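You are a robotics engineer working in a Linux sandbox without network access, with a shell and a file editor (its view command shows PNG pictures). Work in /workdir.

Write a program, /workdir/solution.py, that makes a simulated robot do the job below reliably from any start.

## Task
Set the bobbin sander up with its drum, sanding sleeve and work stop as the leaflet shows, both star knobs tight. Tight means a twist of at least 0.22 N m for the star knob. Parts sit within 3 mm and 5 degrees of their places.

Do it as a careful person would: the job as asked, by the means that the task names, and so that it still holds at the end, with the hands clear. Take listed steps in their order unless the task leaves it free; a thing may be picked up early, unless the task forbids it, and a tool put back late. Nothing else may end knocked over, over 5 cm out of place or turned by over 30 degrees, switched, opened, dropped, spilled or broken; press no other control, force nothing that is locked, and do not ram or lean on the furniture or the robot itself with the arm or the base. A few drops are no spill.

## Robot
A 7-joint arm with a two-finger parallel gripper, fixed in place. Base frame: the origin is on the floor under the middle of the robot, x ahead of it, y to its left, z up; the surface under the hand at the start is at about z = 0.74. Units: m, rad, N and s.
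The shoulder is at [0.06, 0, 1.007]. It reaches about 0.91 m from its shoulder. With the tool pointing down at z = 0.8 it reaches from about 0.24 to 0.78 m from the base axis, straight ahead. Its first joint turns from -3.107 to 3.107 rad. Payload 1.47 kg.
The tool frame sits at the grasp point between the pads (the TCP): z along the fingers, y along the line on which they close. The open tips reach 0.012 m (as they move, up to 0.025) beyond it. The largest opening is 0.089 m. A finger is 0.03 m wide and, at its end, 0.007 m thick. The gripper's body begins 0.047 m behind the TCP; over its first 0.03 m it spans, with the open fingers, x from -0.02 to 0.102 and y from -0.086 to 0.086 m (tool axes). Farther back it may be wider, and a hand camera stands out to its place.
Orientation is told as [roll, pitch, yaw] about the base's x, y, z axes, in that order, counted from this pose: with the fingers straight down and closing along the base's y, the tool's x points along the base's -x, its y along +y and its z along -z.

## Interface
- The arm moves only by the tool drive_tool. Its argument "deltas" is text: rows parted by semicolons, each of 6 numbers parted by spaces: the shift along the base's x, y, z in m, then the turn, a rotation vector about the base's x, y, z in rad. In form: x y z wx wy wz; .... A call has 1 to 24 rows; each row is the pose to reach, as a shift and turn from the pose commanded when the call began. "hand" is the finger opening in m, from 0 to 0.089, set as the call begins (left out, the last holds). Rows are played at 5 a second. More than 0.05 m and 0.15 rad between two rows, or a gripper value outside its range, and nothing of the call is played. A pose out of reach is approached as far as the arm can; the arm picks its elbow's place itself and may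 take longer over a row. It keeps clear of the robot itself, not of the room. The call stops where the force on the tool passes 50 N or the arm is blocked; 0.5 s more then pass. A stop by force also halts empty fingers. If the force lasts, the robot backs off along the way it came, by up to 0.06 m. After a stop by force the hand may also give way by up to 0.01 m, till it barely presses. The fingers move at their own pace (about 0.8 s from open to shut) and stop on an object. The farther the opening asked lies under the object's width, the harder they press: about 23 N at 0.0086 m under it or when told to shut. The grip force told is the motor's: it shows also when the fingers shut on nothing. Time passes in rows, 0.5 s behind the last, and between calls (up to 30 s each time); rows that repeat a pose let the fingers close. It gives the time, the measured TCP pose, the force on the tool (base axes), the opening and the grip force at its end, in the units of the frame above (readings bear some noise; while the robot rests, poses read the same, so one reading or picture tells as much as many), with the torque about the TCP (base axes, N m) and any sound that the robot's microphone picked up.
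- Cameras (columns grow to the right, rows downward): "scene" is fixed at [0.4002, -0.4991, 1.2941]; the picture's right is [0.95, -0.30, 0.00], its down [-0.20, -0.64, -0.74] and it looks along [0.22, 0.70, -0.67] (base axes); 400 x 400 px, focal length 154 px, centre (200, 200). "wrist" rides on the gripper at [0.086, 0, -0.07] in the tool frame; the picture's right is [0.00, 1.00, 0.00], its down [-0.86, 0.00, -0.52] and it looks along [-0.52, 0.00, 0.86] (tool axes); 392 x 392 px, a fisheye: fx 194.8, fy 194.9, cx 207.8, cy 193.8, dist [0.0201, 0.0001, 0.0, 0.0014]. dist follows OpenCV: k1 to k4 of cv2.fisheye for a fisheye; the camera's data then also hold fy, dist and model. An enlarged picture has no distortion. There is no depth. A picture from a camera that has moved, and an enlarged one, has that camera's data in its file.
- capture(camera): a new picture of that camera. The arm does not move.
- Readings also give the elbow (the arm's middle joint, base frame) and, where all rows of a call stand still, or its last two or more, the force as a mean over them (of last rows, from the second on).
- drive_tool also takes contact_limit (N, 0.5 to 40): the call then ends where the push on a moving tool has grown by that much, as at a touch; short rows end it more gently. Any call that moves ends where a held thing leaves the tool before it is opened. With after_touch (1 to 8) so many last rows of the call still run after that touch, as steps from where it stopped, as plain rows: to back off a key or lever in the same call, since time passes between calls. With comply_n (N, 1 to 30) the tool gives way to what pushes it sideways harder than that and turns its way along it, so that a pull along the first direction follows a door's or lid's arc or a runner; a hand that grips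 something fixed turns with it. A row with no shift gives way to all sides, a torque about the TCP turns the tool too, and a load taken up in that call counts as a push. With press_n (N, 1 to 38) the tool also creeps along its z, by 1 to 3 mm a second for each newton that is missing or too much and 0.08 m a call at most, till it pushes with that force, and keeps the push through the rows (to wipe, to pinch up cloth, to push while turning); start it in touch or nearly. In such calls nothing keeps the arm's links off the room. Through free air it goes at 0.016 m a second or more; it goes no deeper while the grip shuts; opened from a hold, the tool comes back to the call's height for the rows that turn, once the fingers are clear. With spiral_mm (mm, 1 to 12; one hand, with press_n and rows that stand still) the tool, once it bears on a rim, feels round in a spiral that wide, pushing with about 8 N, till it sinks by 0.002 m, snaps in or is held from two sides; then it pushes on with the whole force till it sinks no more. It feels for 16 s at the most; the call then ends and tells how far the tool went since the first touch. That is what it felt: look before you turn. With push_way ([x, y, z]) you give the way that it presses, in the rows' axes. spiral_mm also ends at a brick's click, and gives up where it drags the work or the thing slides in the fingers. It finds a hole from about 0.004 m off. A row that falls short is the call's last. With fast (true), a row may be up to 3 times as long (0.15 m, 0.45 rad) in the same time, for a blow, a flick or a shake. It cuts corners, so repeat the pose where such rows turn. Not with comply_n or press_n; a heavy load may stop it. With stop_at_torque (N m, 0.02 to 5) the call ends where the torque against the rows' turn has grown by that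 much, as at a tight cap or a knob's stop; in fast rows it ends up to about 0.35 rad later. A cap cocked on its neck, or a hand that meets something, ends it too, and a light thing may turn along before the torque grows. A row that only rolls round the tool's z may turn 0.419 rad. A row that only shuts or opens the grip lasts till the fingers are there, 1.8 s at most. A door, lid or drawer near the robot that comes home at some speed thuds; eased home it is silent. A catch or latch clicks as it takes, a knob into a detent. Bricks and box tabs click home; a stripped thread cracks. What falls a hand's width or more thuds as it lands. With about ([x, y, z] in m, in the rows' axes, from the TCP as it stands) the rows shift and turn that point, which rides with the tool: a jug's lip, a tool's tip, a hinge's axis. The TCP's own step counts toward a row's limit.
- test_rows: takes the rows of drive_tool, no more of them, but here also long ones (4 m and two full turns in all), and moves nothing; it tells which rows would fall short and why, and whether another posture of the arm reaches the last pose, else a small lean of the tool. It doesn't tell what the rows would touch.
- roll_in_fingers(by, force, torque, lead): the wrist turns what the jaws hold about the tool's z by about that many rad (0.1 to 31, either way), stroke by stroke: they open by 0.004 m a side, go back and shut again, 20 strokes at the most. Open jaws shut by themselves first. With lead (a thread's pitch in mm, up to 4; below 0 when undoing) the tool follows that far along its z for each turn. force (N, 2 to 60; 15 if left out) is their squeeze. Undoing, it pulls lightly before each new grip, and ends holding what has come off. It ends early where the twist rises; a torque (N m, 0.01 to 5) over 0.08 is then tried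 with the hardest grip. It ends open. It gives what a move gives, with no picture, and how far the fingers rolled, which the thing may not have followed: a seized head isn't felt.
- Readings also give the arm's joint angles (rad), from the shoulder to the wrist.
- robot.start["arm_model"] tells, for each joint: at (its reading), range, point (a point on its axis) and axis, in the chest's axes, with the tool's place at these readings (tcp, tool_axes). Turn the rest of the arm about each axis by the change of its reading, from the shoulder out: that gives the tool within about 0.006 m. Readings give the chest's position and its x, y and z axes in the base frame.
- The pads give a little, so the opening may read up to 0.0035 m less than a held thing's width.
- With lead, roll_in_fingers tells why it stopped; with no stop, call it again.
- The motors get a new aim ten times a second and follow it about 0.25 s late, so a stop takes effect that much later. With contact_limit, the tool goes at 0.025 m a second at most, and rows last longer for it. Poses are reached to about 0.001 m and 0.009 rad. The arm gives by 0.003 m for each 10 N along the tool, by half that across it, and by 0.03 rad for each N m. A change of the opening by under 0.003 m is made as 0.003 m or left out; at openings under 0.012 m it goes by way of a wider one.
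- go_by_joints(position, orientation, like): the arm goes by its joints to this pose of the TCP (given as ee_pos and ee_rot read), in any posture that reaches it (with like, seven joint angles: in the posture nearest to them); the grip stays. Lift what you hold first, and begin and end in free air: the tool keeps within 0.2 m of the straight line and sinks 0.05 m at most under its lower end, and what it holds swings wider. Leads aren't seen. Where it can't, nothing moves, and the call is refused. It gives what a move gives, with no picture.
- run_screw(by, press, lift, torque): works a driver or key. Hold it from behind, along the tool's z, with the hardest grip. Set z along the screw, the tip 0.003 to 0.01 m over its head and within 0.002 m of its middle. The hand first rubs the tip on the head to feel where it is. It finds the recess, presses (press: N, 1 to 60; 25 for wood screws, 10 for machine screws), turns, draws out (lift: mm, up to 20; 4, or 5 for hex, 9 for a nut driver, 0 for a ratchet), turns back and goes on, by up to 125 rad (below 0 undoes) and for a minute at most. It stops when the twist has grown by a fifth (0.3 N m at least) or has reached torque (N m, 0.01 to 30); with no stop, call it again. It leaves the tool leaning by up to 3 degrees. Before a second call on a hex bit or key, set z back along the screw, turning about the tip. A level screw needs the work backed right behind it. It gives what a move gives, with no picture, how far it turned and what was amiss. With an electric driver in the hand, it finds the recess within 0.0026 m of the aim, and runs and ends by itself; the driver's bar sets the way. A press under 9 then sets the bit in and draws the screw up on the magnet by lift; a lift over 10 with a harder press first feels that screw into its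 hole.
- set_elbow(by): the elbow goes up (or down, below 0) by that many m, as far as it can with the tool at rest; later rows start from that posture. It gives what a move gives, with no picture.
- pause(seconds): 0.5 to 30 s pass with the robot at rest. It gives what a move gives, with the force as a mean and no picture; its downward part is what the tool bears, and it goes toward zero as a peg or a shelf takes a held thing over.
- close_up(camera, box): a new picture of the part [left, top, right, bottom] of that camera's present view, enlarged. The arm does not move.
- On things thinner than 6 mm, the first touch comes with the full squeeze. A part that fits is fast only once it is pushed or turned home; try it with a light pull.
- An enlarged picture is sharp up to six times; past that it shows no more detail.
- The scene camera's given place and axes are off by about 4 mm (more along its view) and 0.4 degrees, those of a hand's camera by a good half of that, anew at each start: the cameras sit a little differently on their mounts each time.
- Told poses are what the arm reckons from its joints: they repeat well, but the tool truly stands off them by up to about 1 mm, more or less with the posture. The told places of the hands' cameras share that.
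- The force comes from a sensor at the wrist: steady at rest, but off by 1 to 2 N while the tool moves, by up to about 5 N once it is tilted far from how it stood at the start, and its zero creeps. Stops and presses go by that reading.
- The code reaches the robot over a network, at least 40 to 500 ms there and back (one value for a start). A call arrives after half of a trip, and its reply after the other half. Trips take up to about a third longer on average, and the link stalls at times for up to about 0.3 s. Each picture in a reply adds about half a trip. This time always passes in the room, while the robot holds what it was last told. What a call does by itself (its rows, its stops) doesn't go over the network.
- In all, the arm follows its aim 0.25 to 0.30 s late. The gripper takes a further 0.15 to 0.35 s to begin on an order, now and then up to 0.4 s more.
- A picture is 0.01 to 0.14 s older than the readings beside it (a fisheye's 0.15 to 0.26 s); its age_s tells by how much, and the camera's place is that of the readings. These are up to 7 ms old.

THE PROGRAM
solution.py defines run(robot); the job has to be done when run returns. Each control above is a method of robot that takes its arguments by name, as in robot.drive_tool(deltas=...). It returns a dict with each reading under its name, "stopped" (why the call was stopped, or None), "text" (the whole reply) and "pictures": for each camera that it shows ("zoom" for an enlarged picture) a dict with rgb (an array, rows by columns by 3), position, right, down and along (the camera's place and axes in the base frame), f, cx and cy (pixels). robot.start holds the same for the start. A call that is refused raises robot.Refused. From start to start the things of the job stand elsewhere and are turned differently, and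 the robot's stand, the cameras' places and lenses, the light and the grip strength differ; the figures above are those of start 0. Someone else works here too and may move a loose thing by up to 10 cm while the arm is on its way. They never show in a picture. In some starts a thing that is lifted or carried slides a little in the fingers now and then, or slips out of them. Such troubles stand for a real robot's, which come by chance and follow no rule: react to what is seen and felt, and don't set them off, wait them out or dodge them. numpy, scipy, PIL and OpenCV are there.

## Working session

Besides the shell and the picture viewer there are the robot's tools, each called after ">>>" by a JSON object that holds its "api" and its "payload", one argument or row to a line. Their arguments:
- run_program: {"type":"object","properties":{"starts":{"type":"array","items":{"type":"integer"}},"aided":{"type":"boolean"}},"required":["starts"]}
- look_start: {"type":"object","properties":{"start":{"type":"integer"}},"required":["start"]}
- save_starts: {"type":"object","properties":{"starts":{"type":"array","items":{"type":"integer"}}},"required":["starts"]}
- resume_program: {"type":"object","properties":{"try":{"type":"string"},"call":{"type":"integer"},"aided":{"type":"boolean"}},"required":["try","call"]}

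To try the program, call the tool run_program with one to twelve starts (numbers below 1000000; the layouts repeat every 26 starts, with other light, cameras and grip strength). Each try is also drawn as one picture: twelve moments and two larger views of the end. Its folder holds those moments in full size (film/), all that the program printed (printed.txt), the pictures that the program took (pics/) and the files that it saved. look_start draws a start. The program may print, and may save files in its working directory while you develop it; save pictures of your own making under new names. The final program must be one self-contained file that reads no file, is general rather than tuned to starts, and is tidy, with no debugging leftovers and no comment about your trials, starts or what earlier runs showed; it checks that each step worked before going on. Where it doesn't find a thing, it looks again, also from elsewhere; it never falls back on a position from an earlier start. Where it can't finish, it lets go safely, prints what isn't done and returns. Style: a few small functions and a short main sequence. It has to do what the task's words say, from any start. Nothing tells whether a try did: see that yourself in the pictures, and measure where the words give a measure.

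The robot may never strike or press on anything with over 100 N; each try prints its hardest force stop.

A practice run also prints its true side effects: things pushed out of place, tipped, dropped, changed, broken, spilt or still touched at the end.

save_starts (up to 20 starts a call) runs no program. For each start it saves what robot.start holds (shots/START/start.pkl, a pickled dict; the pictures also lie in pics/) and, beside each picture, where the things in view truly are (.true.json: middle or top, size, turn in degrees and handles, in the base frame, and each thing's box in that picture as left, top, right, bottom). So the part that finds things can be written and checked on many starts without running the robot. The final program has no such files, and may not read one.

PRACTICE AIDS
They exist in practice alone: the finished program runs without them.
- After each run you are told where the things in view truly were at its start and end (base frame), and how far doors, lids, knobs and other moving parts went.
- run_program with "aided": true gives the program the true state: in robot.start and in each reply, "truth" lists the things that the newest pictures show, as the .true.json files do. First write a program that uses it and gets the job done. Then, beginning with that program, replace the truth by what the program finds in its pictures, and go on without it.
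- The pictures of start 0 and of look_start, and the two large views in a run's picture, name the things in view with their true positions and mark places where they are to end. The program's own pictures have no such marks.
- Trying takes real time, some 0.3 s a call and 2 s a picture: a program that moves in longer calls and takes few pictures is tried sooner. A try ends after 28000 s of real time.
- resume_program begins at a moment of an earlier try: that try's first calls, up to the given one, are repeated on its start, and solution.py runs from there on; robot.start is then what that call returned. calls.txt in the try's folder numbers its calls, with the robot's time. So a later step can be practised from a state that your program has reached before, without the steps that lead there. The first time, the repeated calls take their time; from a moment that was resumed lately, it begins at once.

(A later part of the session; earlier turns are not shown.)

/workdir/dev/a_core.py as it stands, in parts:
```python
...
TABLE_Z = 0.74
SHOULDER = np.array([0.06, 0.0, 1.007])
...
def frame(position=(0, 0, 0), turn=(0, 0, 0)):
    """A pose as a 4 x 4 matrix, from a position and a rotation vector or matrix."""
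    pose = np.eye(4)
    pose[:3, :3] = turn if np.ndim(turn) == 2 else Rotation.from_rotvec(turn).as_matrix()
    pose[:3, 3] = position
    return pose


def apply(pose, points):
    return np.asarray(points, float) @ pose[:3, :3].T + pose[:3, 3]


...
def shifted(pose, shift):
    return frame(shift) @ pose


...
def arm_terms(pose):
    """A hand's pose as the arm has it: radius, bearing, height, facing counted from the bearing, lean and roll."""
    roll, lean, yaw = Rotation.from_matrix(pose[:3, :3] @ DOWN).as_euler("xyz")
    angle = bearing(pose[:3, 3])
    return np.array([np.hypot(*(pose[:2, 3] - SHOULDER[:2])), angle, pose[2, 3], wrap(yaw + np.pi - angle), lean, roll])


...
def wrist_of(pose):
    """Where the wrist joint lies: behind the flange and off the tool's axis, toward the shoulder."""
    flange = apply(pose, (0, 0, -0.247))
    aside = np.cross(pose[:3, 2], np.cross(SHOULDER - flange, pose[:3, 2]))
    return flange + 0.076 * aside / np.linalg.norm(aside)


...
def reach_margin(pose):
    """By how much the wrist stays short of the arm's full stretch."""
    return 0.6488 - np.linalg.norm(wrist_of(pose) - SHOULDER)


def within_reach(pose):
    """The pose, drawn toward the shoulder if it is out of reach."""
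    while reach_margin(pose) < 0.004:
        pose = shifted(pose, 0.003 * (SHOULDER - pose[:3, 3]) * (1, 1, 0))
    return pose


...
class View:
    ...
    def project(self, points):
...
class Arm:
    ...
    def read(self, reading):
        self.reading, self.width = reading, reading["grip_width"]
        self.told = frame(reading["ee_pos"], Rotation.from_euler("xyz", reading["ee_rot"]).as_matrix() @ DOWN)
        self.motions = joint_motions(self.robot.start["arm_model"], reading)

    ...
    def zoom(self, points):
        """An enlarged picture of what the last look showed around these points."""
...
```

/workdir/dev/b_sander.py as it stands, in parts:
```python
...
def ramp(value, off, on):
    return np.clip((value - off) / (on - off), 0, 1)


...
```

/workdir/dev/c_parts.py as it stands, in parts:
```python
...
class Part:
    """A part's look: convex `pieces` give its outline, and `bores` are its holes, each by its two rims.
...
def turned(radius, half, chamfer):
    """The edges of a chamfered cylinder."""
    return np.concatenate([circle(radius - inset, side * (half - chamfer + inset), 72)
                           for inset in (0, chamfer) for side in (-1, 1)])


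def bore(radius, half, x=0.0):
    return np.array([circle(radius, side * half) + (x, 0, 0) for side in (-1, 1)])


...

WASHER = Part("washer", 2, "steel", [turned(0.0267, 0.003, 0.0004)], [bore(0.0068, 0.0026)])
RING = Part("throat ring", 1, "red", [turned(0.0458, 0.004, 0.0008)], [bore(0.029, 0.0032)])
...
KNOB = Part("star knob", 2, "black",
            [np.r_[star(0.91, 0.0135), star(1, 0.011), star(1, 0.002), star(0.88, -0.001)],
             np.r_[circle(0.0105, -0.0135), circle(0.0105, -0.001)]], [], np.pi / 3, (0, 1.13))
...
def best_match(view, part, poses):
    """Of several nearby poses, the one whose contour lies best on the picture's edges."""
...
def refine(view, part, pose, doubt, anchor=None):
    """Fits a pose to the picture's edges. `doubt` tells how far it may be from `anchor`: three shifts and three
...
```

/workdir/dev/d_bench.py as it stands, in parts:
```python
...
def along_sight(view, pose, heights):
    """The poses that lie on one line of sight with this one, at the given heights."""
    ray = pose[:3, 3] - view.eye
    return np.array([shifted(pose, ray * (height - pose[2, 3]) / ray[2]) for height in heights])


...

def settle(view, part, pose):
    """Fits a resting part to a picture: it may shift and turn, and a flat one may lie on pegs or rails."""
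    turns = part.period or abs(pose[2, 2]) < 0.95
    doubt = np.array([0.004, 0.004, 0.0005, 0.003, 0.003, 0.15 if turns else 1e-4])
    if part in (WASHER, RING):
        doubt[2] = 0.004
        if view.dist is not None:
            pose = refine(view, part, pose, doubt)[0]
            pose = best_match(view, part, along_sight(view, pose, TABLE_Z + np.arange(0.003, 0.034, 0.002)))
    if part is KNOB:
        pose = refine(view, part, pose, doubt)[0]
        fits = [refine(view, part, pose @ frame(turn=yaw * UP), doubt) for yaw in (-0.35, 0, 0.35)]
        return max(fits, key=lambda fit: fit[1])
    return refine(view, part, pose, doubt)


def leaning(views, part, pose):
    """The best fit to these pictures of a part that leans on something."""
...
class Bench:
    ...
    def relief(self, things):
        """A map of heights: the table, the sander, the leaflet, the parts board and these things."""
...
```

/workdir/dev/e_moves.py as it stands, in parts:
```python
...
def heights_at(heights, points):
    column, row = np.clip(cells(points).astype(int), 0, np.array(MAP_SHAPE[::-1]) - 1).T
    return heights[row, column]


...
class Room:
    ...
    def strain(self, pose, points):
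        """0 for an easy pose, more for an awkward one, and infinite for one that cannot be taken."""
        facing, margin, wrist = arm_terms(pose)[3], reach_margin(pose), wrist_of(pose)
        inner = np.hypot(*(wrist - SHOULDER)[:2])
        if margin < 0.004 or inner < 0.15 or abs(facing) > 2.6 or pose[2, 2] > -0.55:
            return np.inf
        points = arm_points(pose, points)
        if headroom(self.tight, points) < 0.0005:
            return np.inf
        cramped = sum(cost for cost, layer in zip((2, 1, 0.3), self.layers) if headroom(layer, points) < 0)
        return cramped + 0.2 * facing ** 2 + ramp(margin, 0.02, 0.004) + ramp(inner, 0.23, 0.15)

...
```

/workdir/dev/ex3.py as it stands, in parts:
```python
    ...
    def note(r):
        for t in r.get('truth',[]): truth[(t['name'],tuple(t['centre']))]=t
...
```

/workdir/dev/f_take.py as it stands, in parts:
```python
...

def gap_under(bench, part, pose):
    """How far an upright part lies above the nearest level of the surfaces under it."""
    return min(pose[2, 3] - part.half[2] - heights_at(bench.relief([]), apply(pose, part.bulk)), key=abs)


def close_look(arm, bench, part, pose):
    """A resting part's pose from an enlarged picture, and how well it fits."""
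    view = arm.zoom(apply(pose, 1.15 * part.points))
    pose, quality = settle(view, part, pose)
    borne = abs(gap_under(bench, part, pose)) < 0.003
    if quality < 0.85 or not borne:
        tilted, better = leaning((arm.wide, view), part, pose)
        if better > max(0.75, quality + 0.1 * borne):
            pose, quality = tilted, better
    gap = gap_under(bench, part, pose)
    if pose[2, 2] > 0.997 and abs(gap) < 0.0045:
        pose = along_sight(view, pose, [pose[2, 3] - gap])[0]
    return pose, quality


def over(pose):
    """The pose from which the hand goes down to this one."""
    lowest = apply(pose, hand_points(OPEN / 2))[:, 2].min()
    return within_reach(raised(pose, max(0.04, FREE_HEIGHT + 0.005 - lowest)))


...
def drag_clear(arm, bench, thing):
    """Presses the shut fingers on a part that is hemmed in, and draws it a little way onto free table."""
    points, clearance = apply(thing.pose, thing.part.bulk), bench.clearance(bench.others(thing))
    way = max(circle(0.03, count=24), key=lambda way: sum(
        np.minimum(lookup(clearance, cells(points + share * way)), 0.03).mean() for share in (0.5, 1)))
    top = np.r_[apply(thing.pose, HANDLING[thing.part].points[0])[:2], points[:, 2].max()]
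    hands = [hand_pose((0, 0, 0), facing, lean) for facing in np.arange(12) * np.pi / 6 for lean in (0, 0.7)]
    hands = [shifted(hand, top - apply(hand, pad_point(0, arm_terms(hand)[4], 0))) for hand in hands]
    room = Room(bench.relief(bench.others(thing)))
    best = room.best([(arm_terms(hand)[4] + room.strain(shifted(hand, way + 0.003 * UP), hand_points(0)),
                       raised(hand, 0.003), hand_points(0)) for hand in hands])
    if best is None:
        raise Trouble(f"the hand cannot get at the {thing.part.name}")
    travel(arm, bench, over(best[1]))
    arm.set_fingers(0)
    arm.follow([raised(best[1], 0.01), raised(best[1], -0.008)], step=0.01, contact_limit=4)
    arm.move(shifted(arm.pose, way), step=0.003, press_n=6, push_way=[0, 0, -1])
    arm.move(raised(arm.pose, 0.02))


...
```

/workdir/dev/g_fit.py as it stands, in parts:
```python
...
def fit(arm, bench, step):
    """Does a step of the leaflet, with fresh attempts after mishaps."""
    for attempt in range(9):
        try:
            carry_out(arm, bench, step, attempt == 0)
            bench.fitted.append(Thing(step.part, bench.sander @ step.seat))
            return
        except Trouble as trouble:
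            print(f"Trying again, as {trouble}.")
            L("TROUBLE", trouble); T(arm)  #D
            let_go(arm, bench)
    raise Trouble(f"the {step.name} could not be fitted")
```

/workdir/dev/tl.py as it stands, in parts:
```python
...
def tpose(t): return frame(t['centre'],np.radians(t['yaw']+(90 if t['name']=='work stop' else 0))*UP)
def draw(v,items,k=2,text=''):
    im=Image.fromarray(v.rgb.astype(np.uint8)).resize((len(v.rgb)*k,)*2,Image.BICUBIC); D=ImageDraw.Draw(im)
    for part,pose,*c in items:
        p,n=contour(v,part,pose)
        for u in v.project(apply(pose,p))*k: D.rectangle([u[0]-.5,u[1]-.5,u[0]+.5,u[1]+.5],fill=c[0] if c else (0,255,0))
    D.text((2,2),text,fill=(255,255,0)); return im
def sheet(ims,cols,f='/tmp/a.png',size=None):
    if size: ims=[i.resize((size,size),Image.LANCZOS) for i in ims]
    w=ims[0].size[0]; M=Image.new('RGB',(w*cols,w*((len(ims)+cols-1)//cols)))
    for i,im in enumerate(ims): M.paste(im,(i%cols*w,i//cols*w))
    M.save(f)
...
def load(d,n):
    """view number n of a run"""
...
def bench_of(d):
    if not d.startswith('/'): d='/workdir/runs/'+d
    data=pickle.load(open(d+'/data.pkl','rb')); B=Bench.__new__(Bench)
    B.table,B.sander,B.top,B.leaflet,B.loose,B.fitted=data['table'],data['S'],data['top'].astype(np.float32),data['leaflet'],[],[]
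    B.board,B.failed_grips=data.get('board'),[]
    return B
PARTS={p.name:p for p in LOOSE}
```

View /tmp/a.png

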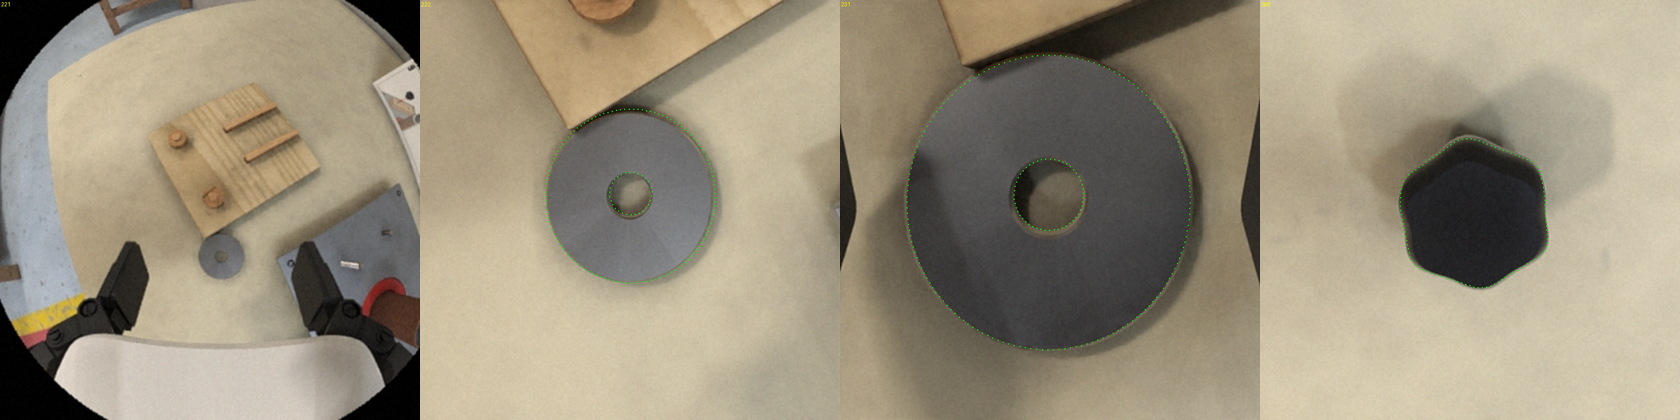

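```bash
cd /workdir; cat > /tmp/t.py <<'E'
exec(open('/workdir/dev/tl.py').read())
ims=[]
for f in sorted(glob.glob('/workdir/runs/020_*/note*close.pkl')):
    q=pickle.load(open(f,'rb'))
    if q['part']!='star knob' or q['quality']>0.6: continue
    r=f.split('/')[3]; n=int(f[-13:-10]); v=load(r,n)
    p=q['pose']; 
    v.rgb=np.clip(255*(v.rgb/255)**0.5,0,255)
    im=draw(v,[(KNOB,p)],k=3,text=f"{r} {n} {q['quality']:.2f}"); c=v.project(p[:3,3])*3
    ims.append(im.crop((c[0]-300,c[1]-300,c[0]+300,c[1]+300)))
    print(r,n,q['quality'],np.degrees(p[:2,2]),(p[:3,3]-q['true']['centre'])*1000)
sheet(ims[:8:2],4,size=450)
E
python3 /tmp/t.py
```

```text
Traceback (most recent call last):
  File "/tmp/t.py", line 12, in <module>
    sheet(ims[:8:2],4,size=450)
    ~~~~~^^^^^^^^^^^^^^^^^^^^^^
  File "<string>", line 30, in sheet
IndexError: list index out of range
```

View /tmp/a.png

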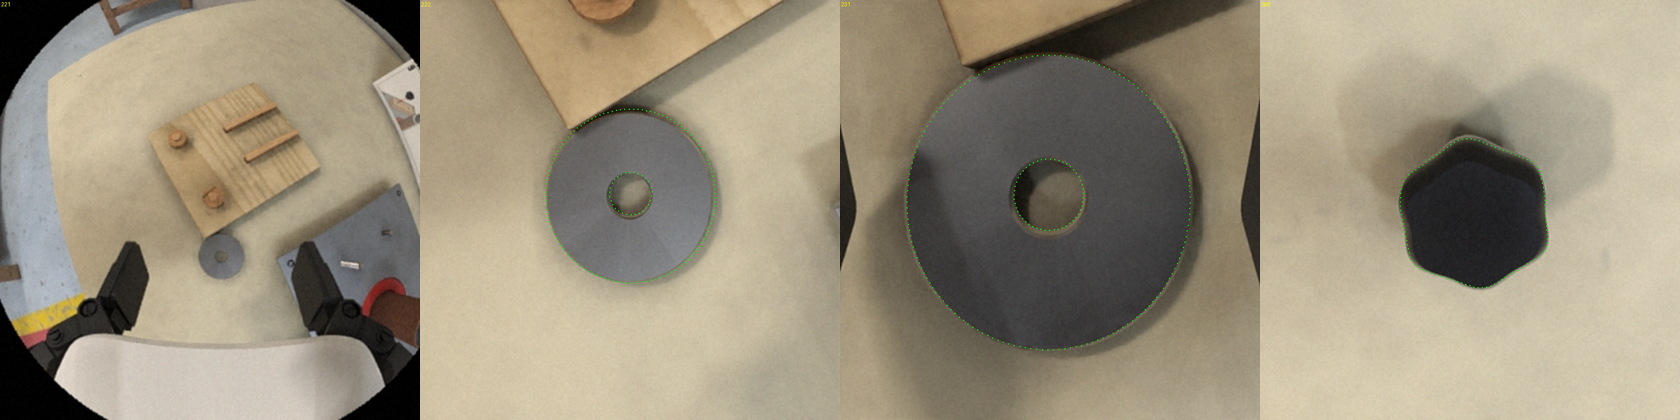

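```bash
cd /workdir; python3 - <<'E'
def sub(f,a,b):
    s=open('dev/'+f).read(); assert s.count(a)==1,(f,a); open('dev/'+f,'w').write(s.replace(a,b))
s=open('dev/f_take.py').read()
a=s.index('def gap_under'); b=s.index('def over(')
s=s[:a]+'''def close_look(arm, bench, part, pose):
    """A resting part's pose from an enlarged picture, and how well it fits. It lies level on the nearest surface
    under it, unless the picture clearly shows it to lean."""
    view = arm.zoom(apply(pose, 1.15 * part.points))
    pose = settle(view, part, pose)[0]
    points = apply(pose, part.bulk)
    gap = min(apply(pose, part.points)[:, 2].min() - heights_at(bench.relief([]), points), key=abs)
    level, quality = refine(view, part, along_sight(view, pose, [pose[2, 3] - gap])[0], resting_doubt(part, pose))
    if quality < (0.5 if part is KNOB else 0.8):
        tilted, better = leaning((arm.wide, view), part, pose)
        if better > max(0.7, quality + 0.12):
            return tilted, better
    return level, quality


'''+s[b:]
open('dev/f_take.py','w').write(s)
sub('d_bench.py','''def settle(view, part, pose):
    """Fits a resting part to a picture: it may shift and turn, and a flat one may lie on pegs or rails."""
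    turns = part.period or abs(pose[2, 2]) < 0.95
    doubt = np.array([0.004, 0.004, 0.0005, 0.003, 0.003, 0.15 if turns else 1e-4])
''','''def resting_doubt(part, pose):
    """How unsure the pose of a resting part is: it may shift and turn on its surface."""
    return np.array([0.004, 0.004, 0.0005, 0.003, 0.003, 0.15 if part.period or abs(pose[2, 2]) < 0.95 else 1e-4])


def settle(view, part, pose):
    """Fits a resting part to a picture; a flat one may also lie on pegs or rails."""
    doubt = resting_doubt(part, pose)
''')
sub('a_core.py','''def within_reach(pose):
    """The pose, drawn toward the shoulder if it is out of reach."""
    while reach_margin(pose) < 0.004:
        pose = shifted(pose, 0.003 * (SHOULDER - pose[:3, 3]) * (1, 1, 0))
    return pose
''','''def body_margin(pose):
    """By how much the wrist stays clear of the robot's own body."""
    return np.hypot(*(wrist_of(pose) - SHOULDER)[:2]) - 0.155


def within_reach(pose):
    """The pose, drawn toward the shoulder if it is out of reach, and away from it if it is too near."""
    outward = (pose[:3, 3] - SHOULDER) * (1, 1, 0)
    while reach_margin(pose) < 0.004:
        pose = shifted(pose, -0.003 * outward)
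    while body_margin(pose) < 0:
        pose = shifted(pose, 0.01 * outward)
    return pose
''')
sub('e_moves.py','''        facing, margin, wrist = arm_terms(pose)[3], reach_margin(pose), wrist_of(pose)
        inner = np.hypot(*(wrist - SHOULDER)[:2])
        if margin < 0.004 or inner < 0.15 or abs(facing) > 2.6 or pose[2, 2] > -0.55:''','''        facing, outer, inner = arm_terms(pose)[3], reach_margin(pose), body_margin(pose)
        if min(outer, inner) < 0.004 or abs(facing) > 2.6 or pose[2, 2] > -0.55:''')
sub('e_moves.py','ramp(margin, 0.02, 0.004) + ramp(inner, 0.23, 0.15)','ramp(outer, 0.02, 0.004) + ramp(inner, 0.075, 0.004)')
sub('g_fit.py','range(9)','range(12)')
E
cat > /tmp/close2.py <<'E'
exec(open('/workdir/dev/tl.py').read())
import sys,types,collections
np.set_printoptions(precision=1,suppress=True)
res=collections.defaultdict(list)
for f in sorted(sum((glob.glob(f'/workdir/runs/{p}/note*_[cb][le]*.pkl') for p in sys.argv[1:]),[])):
    q=pickle.load(open(f,'rb')); r=f.split('/')[3]; n=int(re.findall(r'note(\d+)',f)[0]); t=q['true']
    if t is None or np.linalg.norm(q['pose'][:3,3]-t['centre'])>0.02 or r=='020_start12': continue
    part=PARTS[q['part']]; v=load(r,n); w=load(r,n-1); B=bench_of(r)
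    arm=types.SimpleNamespace(zoom=lambda p:v,wide=w)
    g=tpose(t) if t['tilt']<3 else q['pose']; g[:3,3]=q['pose'][:3,3]+(0.0005,0.0005,0)
    pose,ql=close_look(arm,B,part,g)
    e=(pose[:3,3]-t['centre'])*1000; tl=np.degrees(np.arccos(min(1,abs(pose[2,2]))))
    res[q['tag'],part.name].append(ql)
    if abs(e[2])>1.8 or abs(tl-min(t['tilt'],180-t['tilt']))>2 or ql<0.6: print(r,n,q['tag'],part.name,'q %.2f'%ql,e,'tilt %.0f'%tl,t['tilt'])
for k in sorted(res): print(k,len(res[k]),np.round(np.percentile(res[k],[0,20,50]),2).tolist())
E
python3 /tmp/close2.py '020_*' '021_*' 016_start6
```

```text
016_start6 95 close washer q 0.83 [-0.4  0.8  2.1] tilt 2 0
016_start6 289 close star knob q 0.46 [1.4 0.9 0.4] tilt 0 0
016_start6 294 close star knob q 0.49 [0.8 0.5 0.6] tilt 0 0
016_start6 302 close star knob q 0.54 [1.  1.  0.1] tilt 0 0
016_start6 390 close star knob q 0.51 [0.7 0.4 0.5] tilt 0 0
016_start6 399 close star knob q 0.49 [0.7 0.7 0.5] tilt 0 0
016_start6 408 close star knob q 0.49 [0.5 0.3 0.6] tilt 0 0
016_start6 417 close star knob q 0.52 [0.8 0.4 0.5] tilt 0 0
016_start6 426 close star knob q 0.48 [0.4 0.3 0.6] tilt 0 0
016_start6 434 close star knob q 0.48 [0.5 0.4 0.5] tilt 0 0
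016_start6 441 close star knob q 0.47 [0.6 0.5 0.5] tilt 0 0
016_start6 520 close star knob q 0.48 [0.3 1.  0. ] tilt 0 0
020_start10 79 between washer q 0.87 [-0.4 -0.3 -2. ] tilt 0 0
020_start10 231 between washer q 0.85 [-0.5  0.4 -2.8] tilt 11 0
020_start13 47 between washer q 0.93 [-0.6 -0.9 -2.2] tilt 0 0
020_start14 175 close washer q 0.86 [-1.1  0.1 -3.7] tilt 2 0
020_start14 183 between washer q 0.92 [-0.6 -0.5 -2.1] tilt 0 0
020_start14 322 close washer q 0.88 [-0.6 -1.3 -2.1] tilt 22 0
020_start14 328 between washer q 0.88 [-0.2 -1.1 -1.8] tilt 0 0
020_start14 431 close work stop q 0.93 [-2.5  1.9 -3.7] tilt 6 0
020_start14 491 close work stop q 0.90 [-0.8  2.1 -1.6] tilt 4 0
020_start14 500 between work stop q 0.84 [-1.   3.1 -0.5] tilt 13 0
020_start14 521 close work stop q 0.84 [-1.1  1.8 -1.9] tilt 3 0
020_start14 530 between work stop q 0.82 [-0.8  3.2 -1.2] tilt 14 0
020_start14 549 close work stop q 0.85 [-1.3  1.9 -1.8] tilt 3 0
020_start14 555 between work stop q 0.85 [-1.1  2.9 -0.4] tilt 13 0
020_start14 577 close work stop q 0.86 [-0.9  1.9 -1.6] tilt 3 0
020_start14 585 between work stop q 0.53 [-1.5  3.4 -0.3] tilt 0 0
020_start14 604 close work stop q 0.87 [-0.9  1.9 -1.9] tilt 3 0
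020_start14 610 between work stop q 0.81 [-0.7  3.  -0.6] tilt 13 0
020_start14 630 close work stop q 0.87 [-0.6  2.3  1.1] tilt 11 0
020_start14 638 between work stop q 0.78 [-0.8  2.  -1. ] tilt 4 0
020_start14 662 close work stop q 0.89 [-0.3  2.  -1.7] tilt 4 0
020_start15 198 between washer q 0.91 [ 1.4 -0.4 -2. ] tilt 1 0
020_start7 253 between star knob q 0.73 [-0.4  0.1  2. ] tilt 0 0
020_start8 43 close washer q 0.84 [-0.7 -1.7 -1.1] tilt 2 0
020_start8 48 between washer q 0.82 [-0.9 -1.4 -2. ] tilt 0 0
020_start8 212 close washer q 0.80 [-0.4 -0.8 -0.6] tilt 6 0
020_start8 218 between washer q 0.79 [-0.2 -0.6  0.3] tilt 3 0
020_start9 44 close washer q 0.87 [-1.  -0.5 -2.6] tilt 1 0
021_start9 8 close rubber drum q 0.99 [-1.5  0.1 -2. ] tilt 89 90
('between', 'rubber drum') 9 [0.8, 0.87, 0.88]
('between', 'sanding sleeve') 7 [0.88, 0.88, 0.91]
('between', 'star knob') 15 [0.72, 0.75, 0.78]
('between', 'throat ring') 8 [0.88, 0.9, 0.93]
('between', 'washer') 19 [0.64, 0.75, 0.82]
('between', 'work stop') 16 [0.53, 0.78, 0.83]
('close', 'rubber drum') 13 [0.8, 0.86, 0.9]
('close', 'sanding sleeve') 7 [0.78, 0.9, 0.96]
('close', 'star knob') 23 [0.46, 0.48, 0.69]
('close', 'throat ring') 8 [0.95, 0.96, 0.96]
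('close', 'washer') 19 [0.62, 0.76, 0.83]
('close', 'work stop') 17 [0.7, 0.85, 0.88]
```

```bash
cd /workdir; cat > /tmp/wm.py <<'E'
exec(open('/workdir/dev/tl.py').read())
np.set_printoptions(precision=2,suppress=True)
cases=[]
for f in sorted(glob.glob('/workdir/runs/020_*/note*_*.pkl')+glob.glob('/workdir/runs/016_*/note*_*.pkl')):
    q=pickle.load(open(f,'rb')); r=f.split('/')[3]; n=int(re.findall(r'note(\d+)',f)[0]); t=q['true']
    if q['part']!='washer' or q['tag'] not in('close','between','held') or t is None or np.linalg.norm(q['pose'][:3,3]-t['centre'])>0.01 or r=='020_start12' or t['tilt']>3: continue
    v=load(r,n); g=q['pose'].copy() if q['tag']=='held' else frame(q['pose'][:3,3])
    g=along_sight(v,g,[t['centre'][2]+v.data['S'][2,3]-0.765])[0]
    cases.append((q['tag'],v,g))
print(len(cases))
for R,H,C,B,BH in [(0.0267,0.003,0.0004,0.0068,0.0026),(0.0265,0.003,0.0004,0.0068,0.0026),(0.0263,0.003,0.0004,0.0068,0.0026),(0.0265,0.003,0.0008,0.0068,0.0026),(0.027,0.003,0.001,0.0068,0.0026),(0.0265,0.003,0.0004,0.0066,0.0026),(0.0265,0.003,0.0004,0.007,0.003),(0.0265,0.003,0.0004,0.0066,0.002)]:
    P=Part('w',2,'steel',[turned(R,H,C)],[bore(B,BH)]); out={}
    for tag,v,g in cases:
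        p,ql=refine(v,P,g,np.array([.002,.002,.0003,.003,.003,1e-4])); p2,q2=refine(v,P,g,np.array([.002,.002,.004,.003,.003,1e-4]))
        out.setdefault(tag,[]).append((ql,q2,1000*(p2[2,3]-g[2,3])))
    print(R,H,C,B,BH,*[(k,np.mean(x,0),round(np.min(x,0)[0],2)) for k,x in out.items()])
E
python3 /tmp/wm.py
```

```text
92
0.0267 0.003 0.0004 0.0068 0.0026 ('close', array([ 0.76,  0.79, -1.  ]), np.float64(0.6)) ('between', array([ 0.69,  0.84, -1.81]), np.float64(0.59)) ('held', array([0.86, 0.87, 0.14]), np.float64(0.5))
0.0265 0.003 0.0004 0.0068 0.0026 ('close', array([0.77, 0.8 , 0.46]), np.float64(0.63)) ('between', array([ 0.79,  0.85, -0.86]), np.float64(0.65)) ('held', array([0.82, 0.87, 1.06]), np.float64(0.26))
0.0263 0.003 0.0004 0.0068 0.0026 ('close', array([0.74, 0.81, 1.96]), np.float64(0.51)) ('between', array([0.86, 0.85, 0.09]), np.float64(0.73)) ('held', array([0.62, 0.84, 1.98]), np.float64(0.32))
0.0265 0.003 0.0008 0.0068 0.0026 ('close', array([0.77, 0.8 , 0.77]), np.float64(0.61)) ('between', array([ 0.83,  0.85, -0.45]), np.float64(0.69)) ('held', array([0.76, 0.86, 1.48]), np.float64(0.3))
0.027 0.003 0.001 0.0068 0.0026 ('close', array([ 0.72,  0.79, -2.53]), np.float64(0.44)) ('between', array([ 0.66,  0.83, -2.23]), np.float64(0.51)) ('held', array([ 0.85,  0.87, -0.61]), np.float64(0.55))
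0.0265 0.003 0.0004 0.0066 0.0026 ('close', array([0.74, 0.76, 0.61]), np.float64(0.58)) ('between', array([ 0.73,  0.78, -0.37]), np.float64(0.61)) ('held', array([0.8 , 0.83, 1.09]), np.float64(0.37))
0.0265 0.003 0.0004 0.007 0.003 ('close', array([0.76, 0.77, 0.25]), np.float64(0.55)) ('between', array([ 0.76,  0.83, -0.83]), np.float64(0.56)) ('held', array([0.72, 0.76, 1.05]), np.float64(0.36))
0.0265 0.003 0.0004 0.0066 0.002 ('close', array([0.74, 0.77, 0.59]), np.float64(0.63)) ('between', array([ 0.76,  0.8 , -0.47]), np.float64(0.63)) ('held', array([0.83, 0.86, 1.09]), np.float64(0.38))
```

```bash
cd /workdir; python3 - <<'E'
def sub(f,a,b):
    s=open('dev/'+f).read(); assert s.count(a)==1,(f,a); open('dev/'+f,'w').write(s.replace(a,b))
s=open('dev/f_take.py').read()
a=s.index('def close_look'); b=s.index('def over(')
s=s[:a]+'''def close_look(arm, bench, part, pose):
    """A resting part's pose from an enlarged picture, and how well it fits. It lies level on the nearest surface
    under it, unless the picture clearly shows it to lean."""
    view = arm.zoom(apply(pose, 1.15 * part.points))
    pose = settle(view, part, pose)[0]
    gaps = apply(pose, part.points)[:, 2].min() - heights_at(bench.relief([]), apply(pose, part.bulk))
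    height = pose[2, 3] - min(gaps, key=abs)
    level, quality = refine(view, part, along_sight(view, pose, [height])[0], resting_doubt(part, pose, 0.002))
    if quality < (0.45 if part is KNOB else 0.75):
        tilted, better = leaning((arm.wide, view), part, pose)
        if better > max(0.7, quality + 0.15) and apply(tilted, part.points)[:, 2].min() > TABLE_Z - 0.002:
            return tilted, better
    return along_sight(view, level, [height])[0], quality


'''+s[b:]
open('dev/f_take.py','w').write(s)
sub('d_bench.py','''def resting_doubt(part, pose):''','''def resting_doubt(part, pose, height):''')
sub('d_bench.py','''[0.004, 0.004, 0.0005, 0.003, 0.003, 0.15 if part.period or abs(pose[2, 2]) < 0.95 else 1e-4]''','''[0.004, 0.004, height, 0.003, 0.003, 0.15 if part.period or abs(pose[2, 2]) < 0.95 else 1e-4]''')
sub('d_bench.py','''    doubt = resting_doubt(part, pose)
    if part in (WASHER, RING):
        doubt[2] = 0.004
        if view.dist is not None:
            pose = refine(view, part, pose, doubt)[0]
            pose = best_match(view, part, along_sight(view, pose, TABLE_Z + np.arange(0.003, 0.034, 0.002)))
''','''    doubt = resting_doubt(part, pose, 0.004 if part in (WASHER, RING) else 0.0005)
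    if part in (WASHER, RING) and view.dist is not None:
        pose = refine(view, part, pose, doubt)[0]
        pose = best_match(view, part, along_sight(view, pose, TABLE_Z + np.arange(0.003, 0.034, 0.002)))
''')
sub('c_parts.py','turned(0.0267, 0.003','turned(0.0266, 0.003')
E
python3 /tmp/close2.py '020_*' '021_*' 016_start6
```

```text
016_start6 289 close star knob q 0.47 [1.3 1.  0.5] tilt 0 0
016_start6 294 close star knob q 0.48 [0.8 0.5 0.5] tilt 0 0
016_start6 302 close star knob q 0.59 [1.1 1.2 0.5] tilt 0 0
016_start6 390 close star knob q 0.49 [0.7 0.4 0.5] tilt 0 0
016_start6 399 close star knob q 0.50 [0.7 0.7 0.5] tilt 0 0
016_start6 408 close star knob q 0.48 [0.5 0.3 0.5] tilt 0 0
016_start6 417 close star knob q 0.48 [0.8 0.4 0.5] tilt 0 0
016_start6 426 close star knob q 0.45 [0.4 0.3 0.5] tilt 0 0
016_start6 434 close star knob q 0.49 [0.5 0.4 0.5] tilt 0 0
016_start6 441 close star knob q 0.48 [0.6 0.5 0.5] tilt 0 0
016_start6 520 close star knob q 0.54 [0.4 1.1 0.5] tilt 0 0
020_start14 500 between work stop q 0.57 [-0.8  2.4  0. ] tilt 0 0
020_start14 530 between work stop q 0.56 [-0.8  2.1  0. ] tilt 0 0
020_start14 585 between work stop q 0.52 [-0.9  3.4  0.1] tilt 0 0
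020_start14 610 between work stop q 0.58 [-0.9  2.   0. ] tilt 0 0
020_start8 43 close washer q 0.84 [-0.7 -1.7 -0.1] tilt 3 0
020_start8 212 close washer q 0.83 [-0.4 -0.8 -0.1] tilt 6 0
020_start8 218 between washer q 0.80 [-0.1 -0.6  0.8] tilt 3 0
020_start8 248 close star knob q 0.59 [-0.  -0.5  0.5] tilt 0 0
021_start9 57 close rubber drum q 0.98 [-1.6 -0.2  1.8] tilt 89 90
('between', 'rubber drum') 9 [0.8, 0.87, 0.88]
('between', 'sanding sleeve') 7 [0.86, 0.87, 0.91]
('between', 'star knob') 15 [0.74, 0.78, 0.8]
('between', 'throat ring') 8 [0.88, 0.9, 0.93]
('between', 'washer') 19 [0.66, 0.75, 0.85]
('between', 'work stop') 16 [0.52, 0.58, 0.8]
('close', 'rubber drum') 13 [0.83, 0.88, 0.91]
('close', 'sanding sleeve') 7 [0.86, 0.89, 0.96]
('close', 'star knob') 23 [0.45, 0.48, 0.59]
('close', 'throat ring') 8 [0.95, 0.96, 0.96]
('close', 'washer') 19 [0.6, 0.75, 0.84]
('close', 'work stop') 17 [0.64, 0.67, 0.83]
```

```bash
cd /workdir; cat > /tmp/t.py <<'E'
exec(open('/workdir/dev/tl.py').read())
ims=[]
for r,n in (('016_start6',289),('016_start6',426),('020_start8',248),('020_start10',288)):
    q=pickle.load(open(f'/workdir/runs/{r}/note{n:03d}_close.pkl','rb')); v=load(r,n)
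    g=tpose(q['true']); g[:3,3]=q['pose'][:3,3]
    p,ql=settle(v,KNOB,g)
    v.rgb=np.clip(255*(v.rgb/255)**0.5,0,255)
    im=draw(v,[(KNOB,p)],k=3); c=v.project(p[:3,3])*3
    ims.append(im.crop((c[0]-260,c[1]-260,c[0]+260,c[1]+260)))
    print(r,n,ql,len(v.rgb))
sheet(ims,4,size=450)
E
python3 /tmp/t.py
```

```text
016_start6 289 0.43563714623451233 392
016_start6 426 0.4592507481575012 392
020_start8 248 0.8291515111923218 392
020_start10 288 0.7828569412231445 392
```

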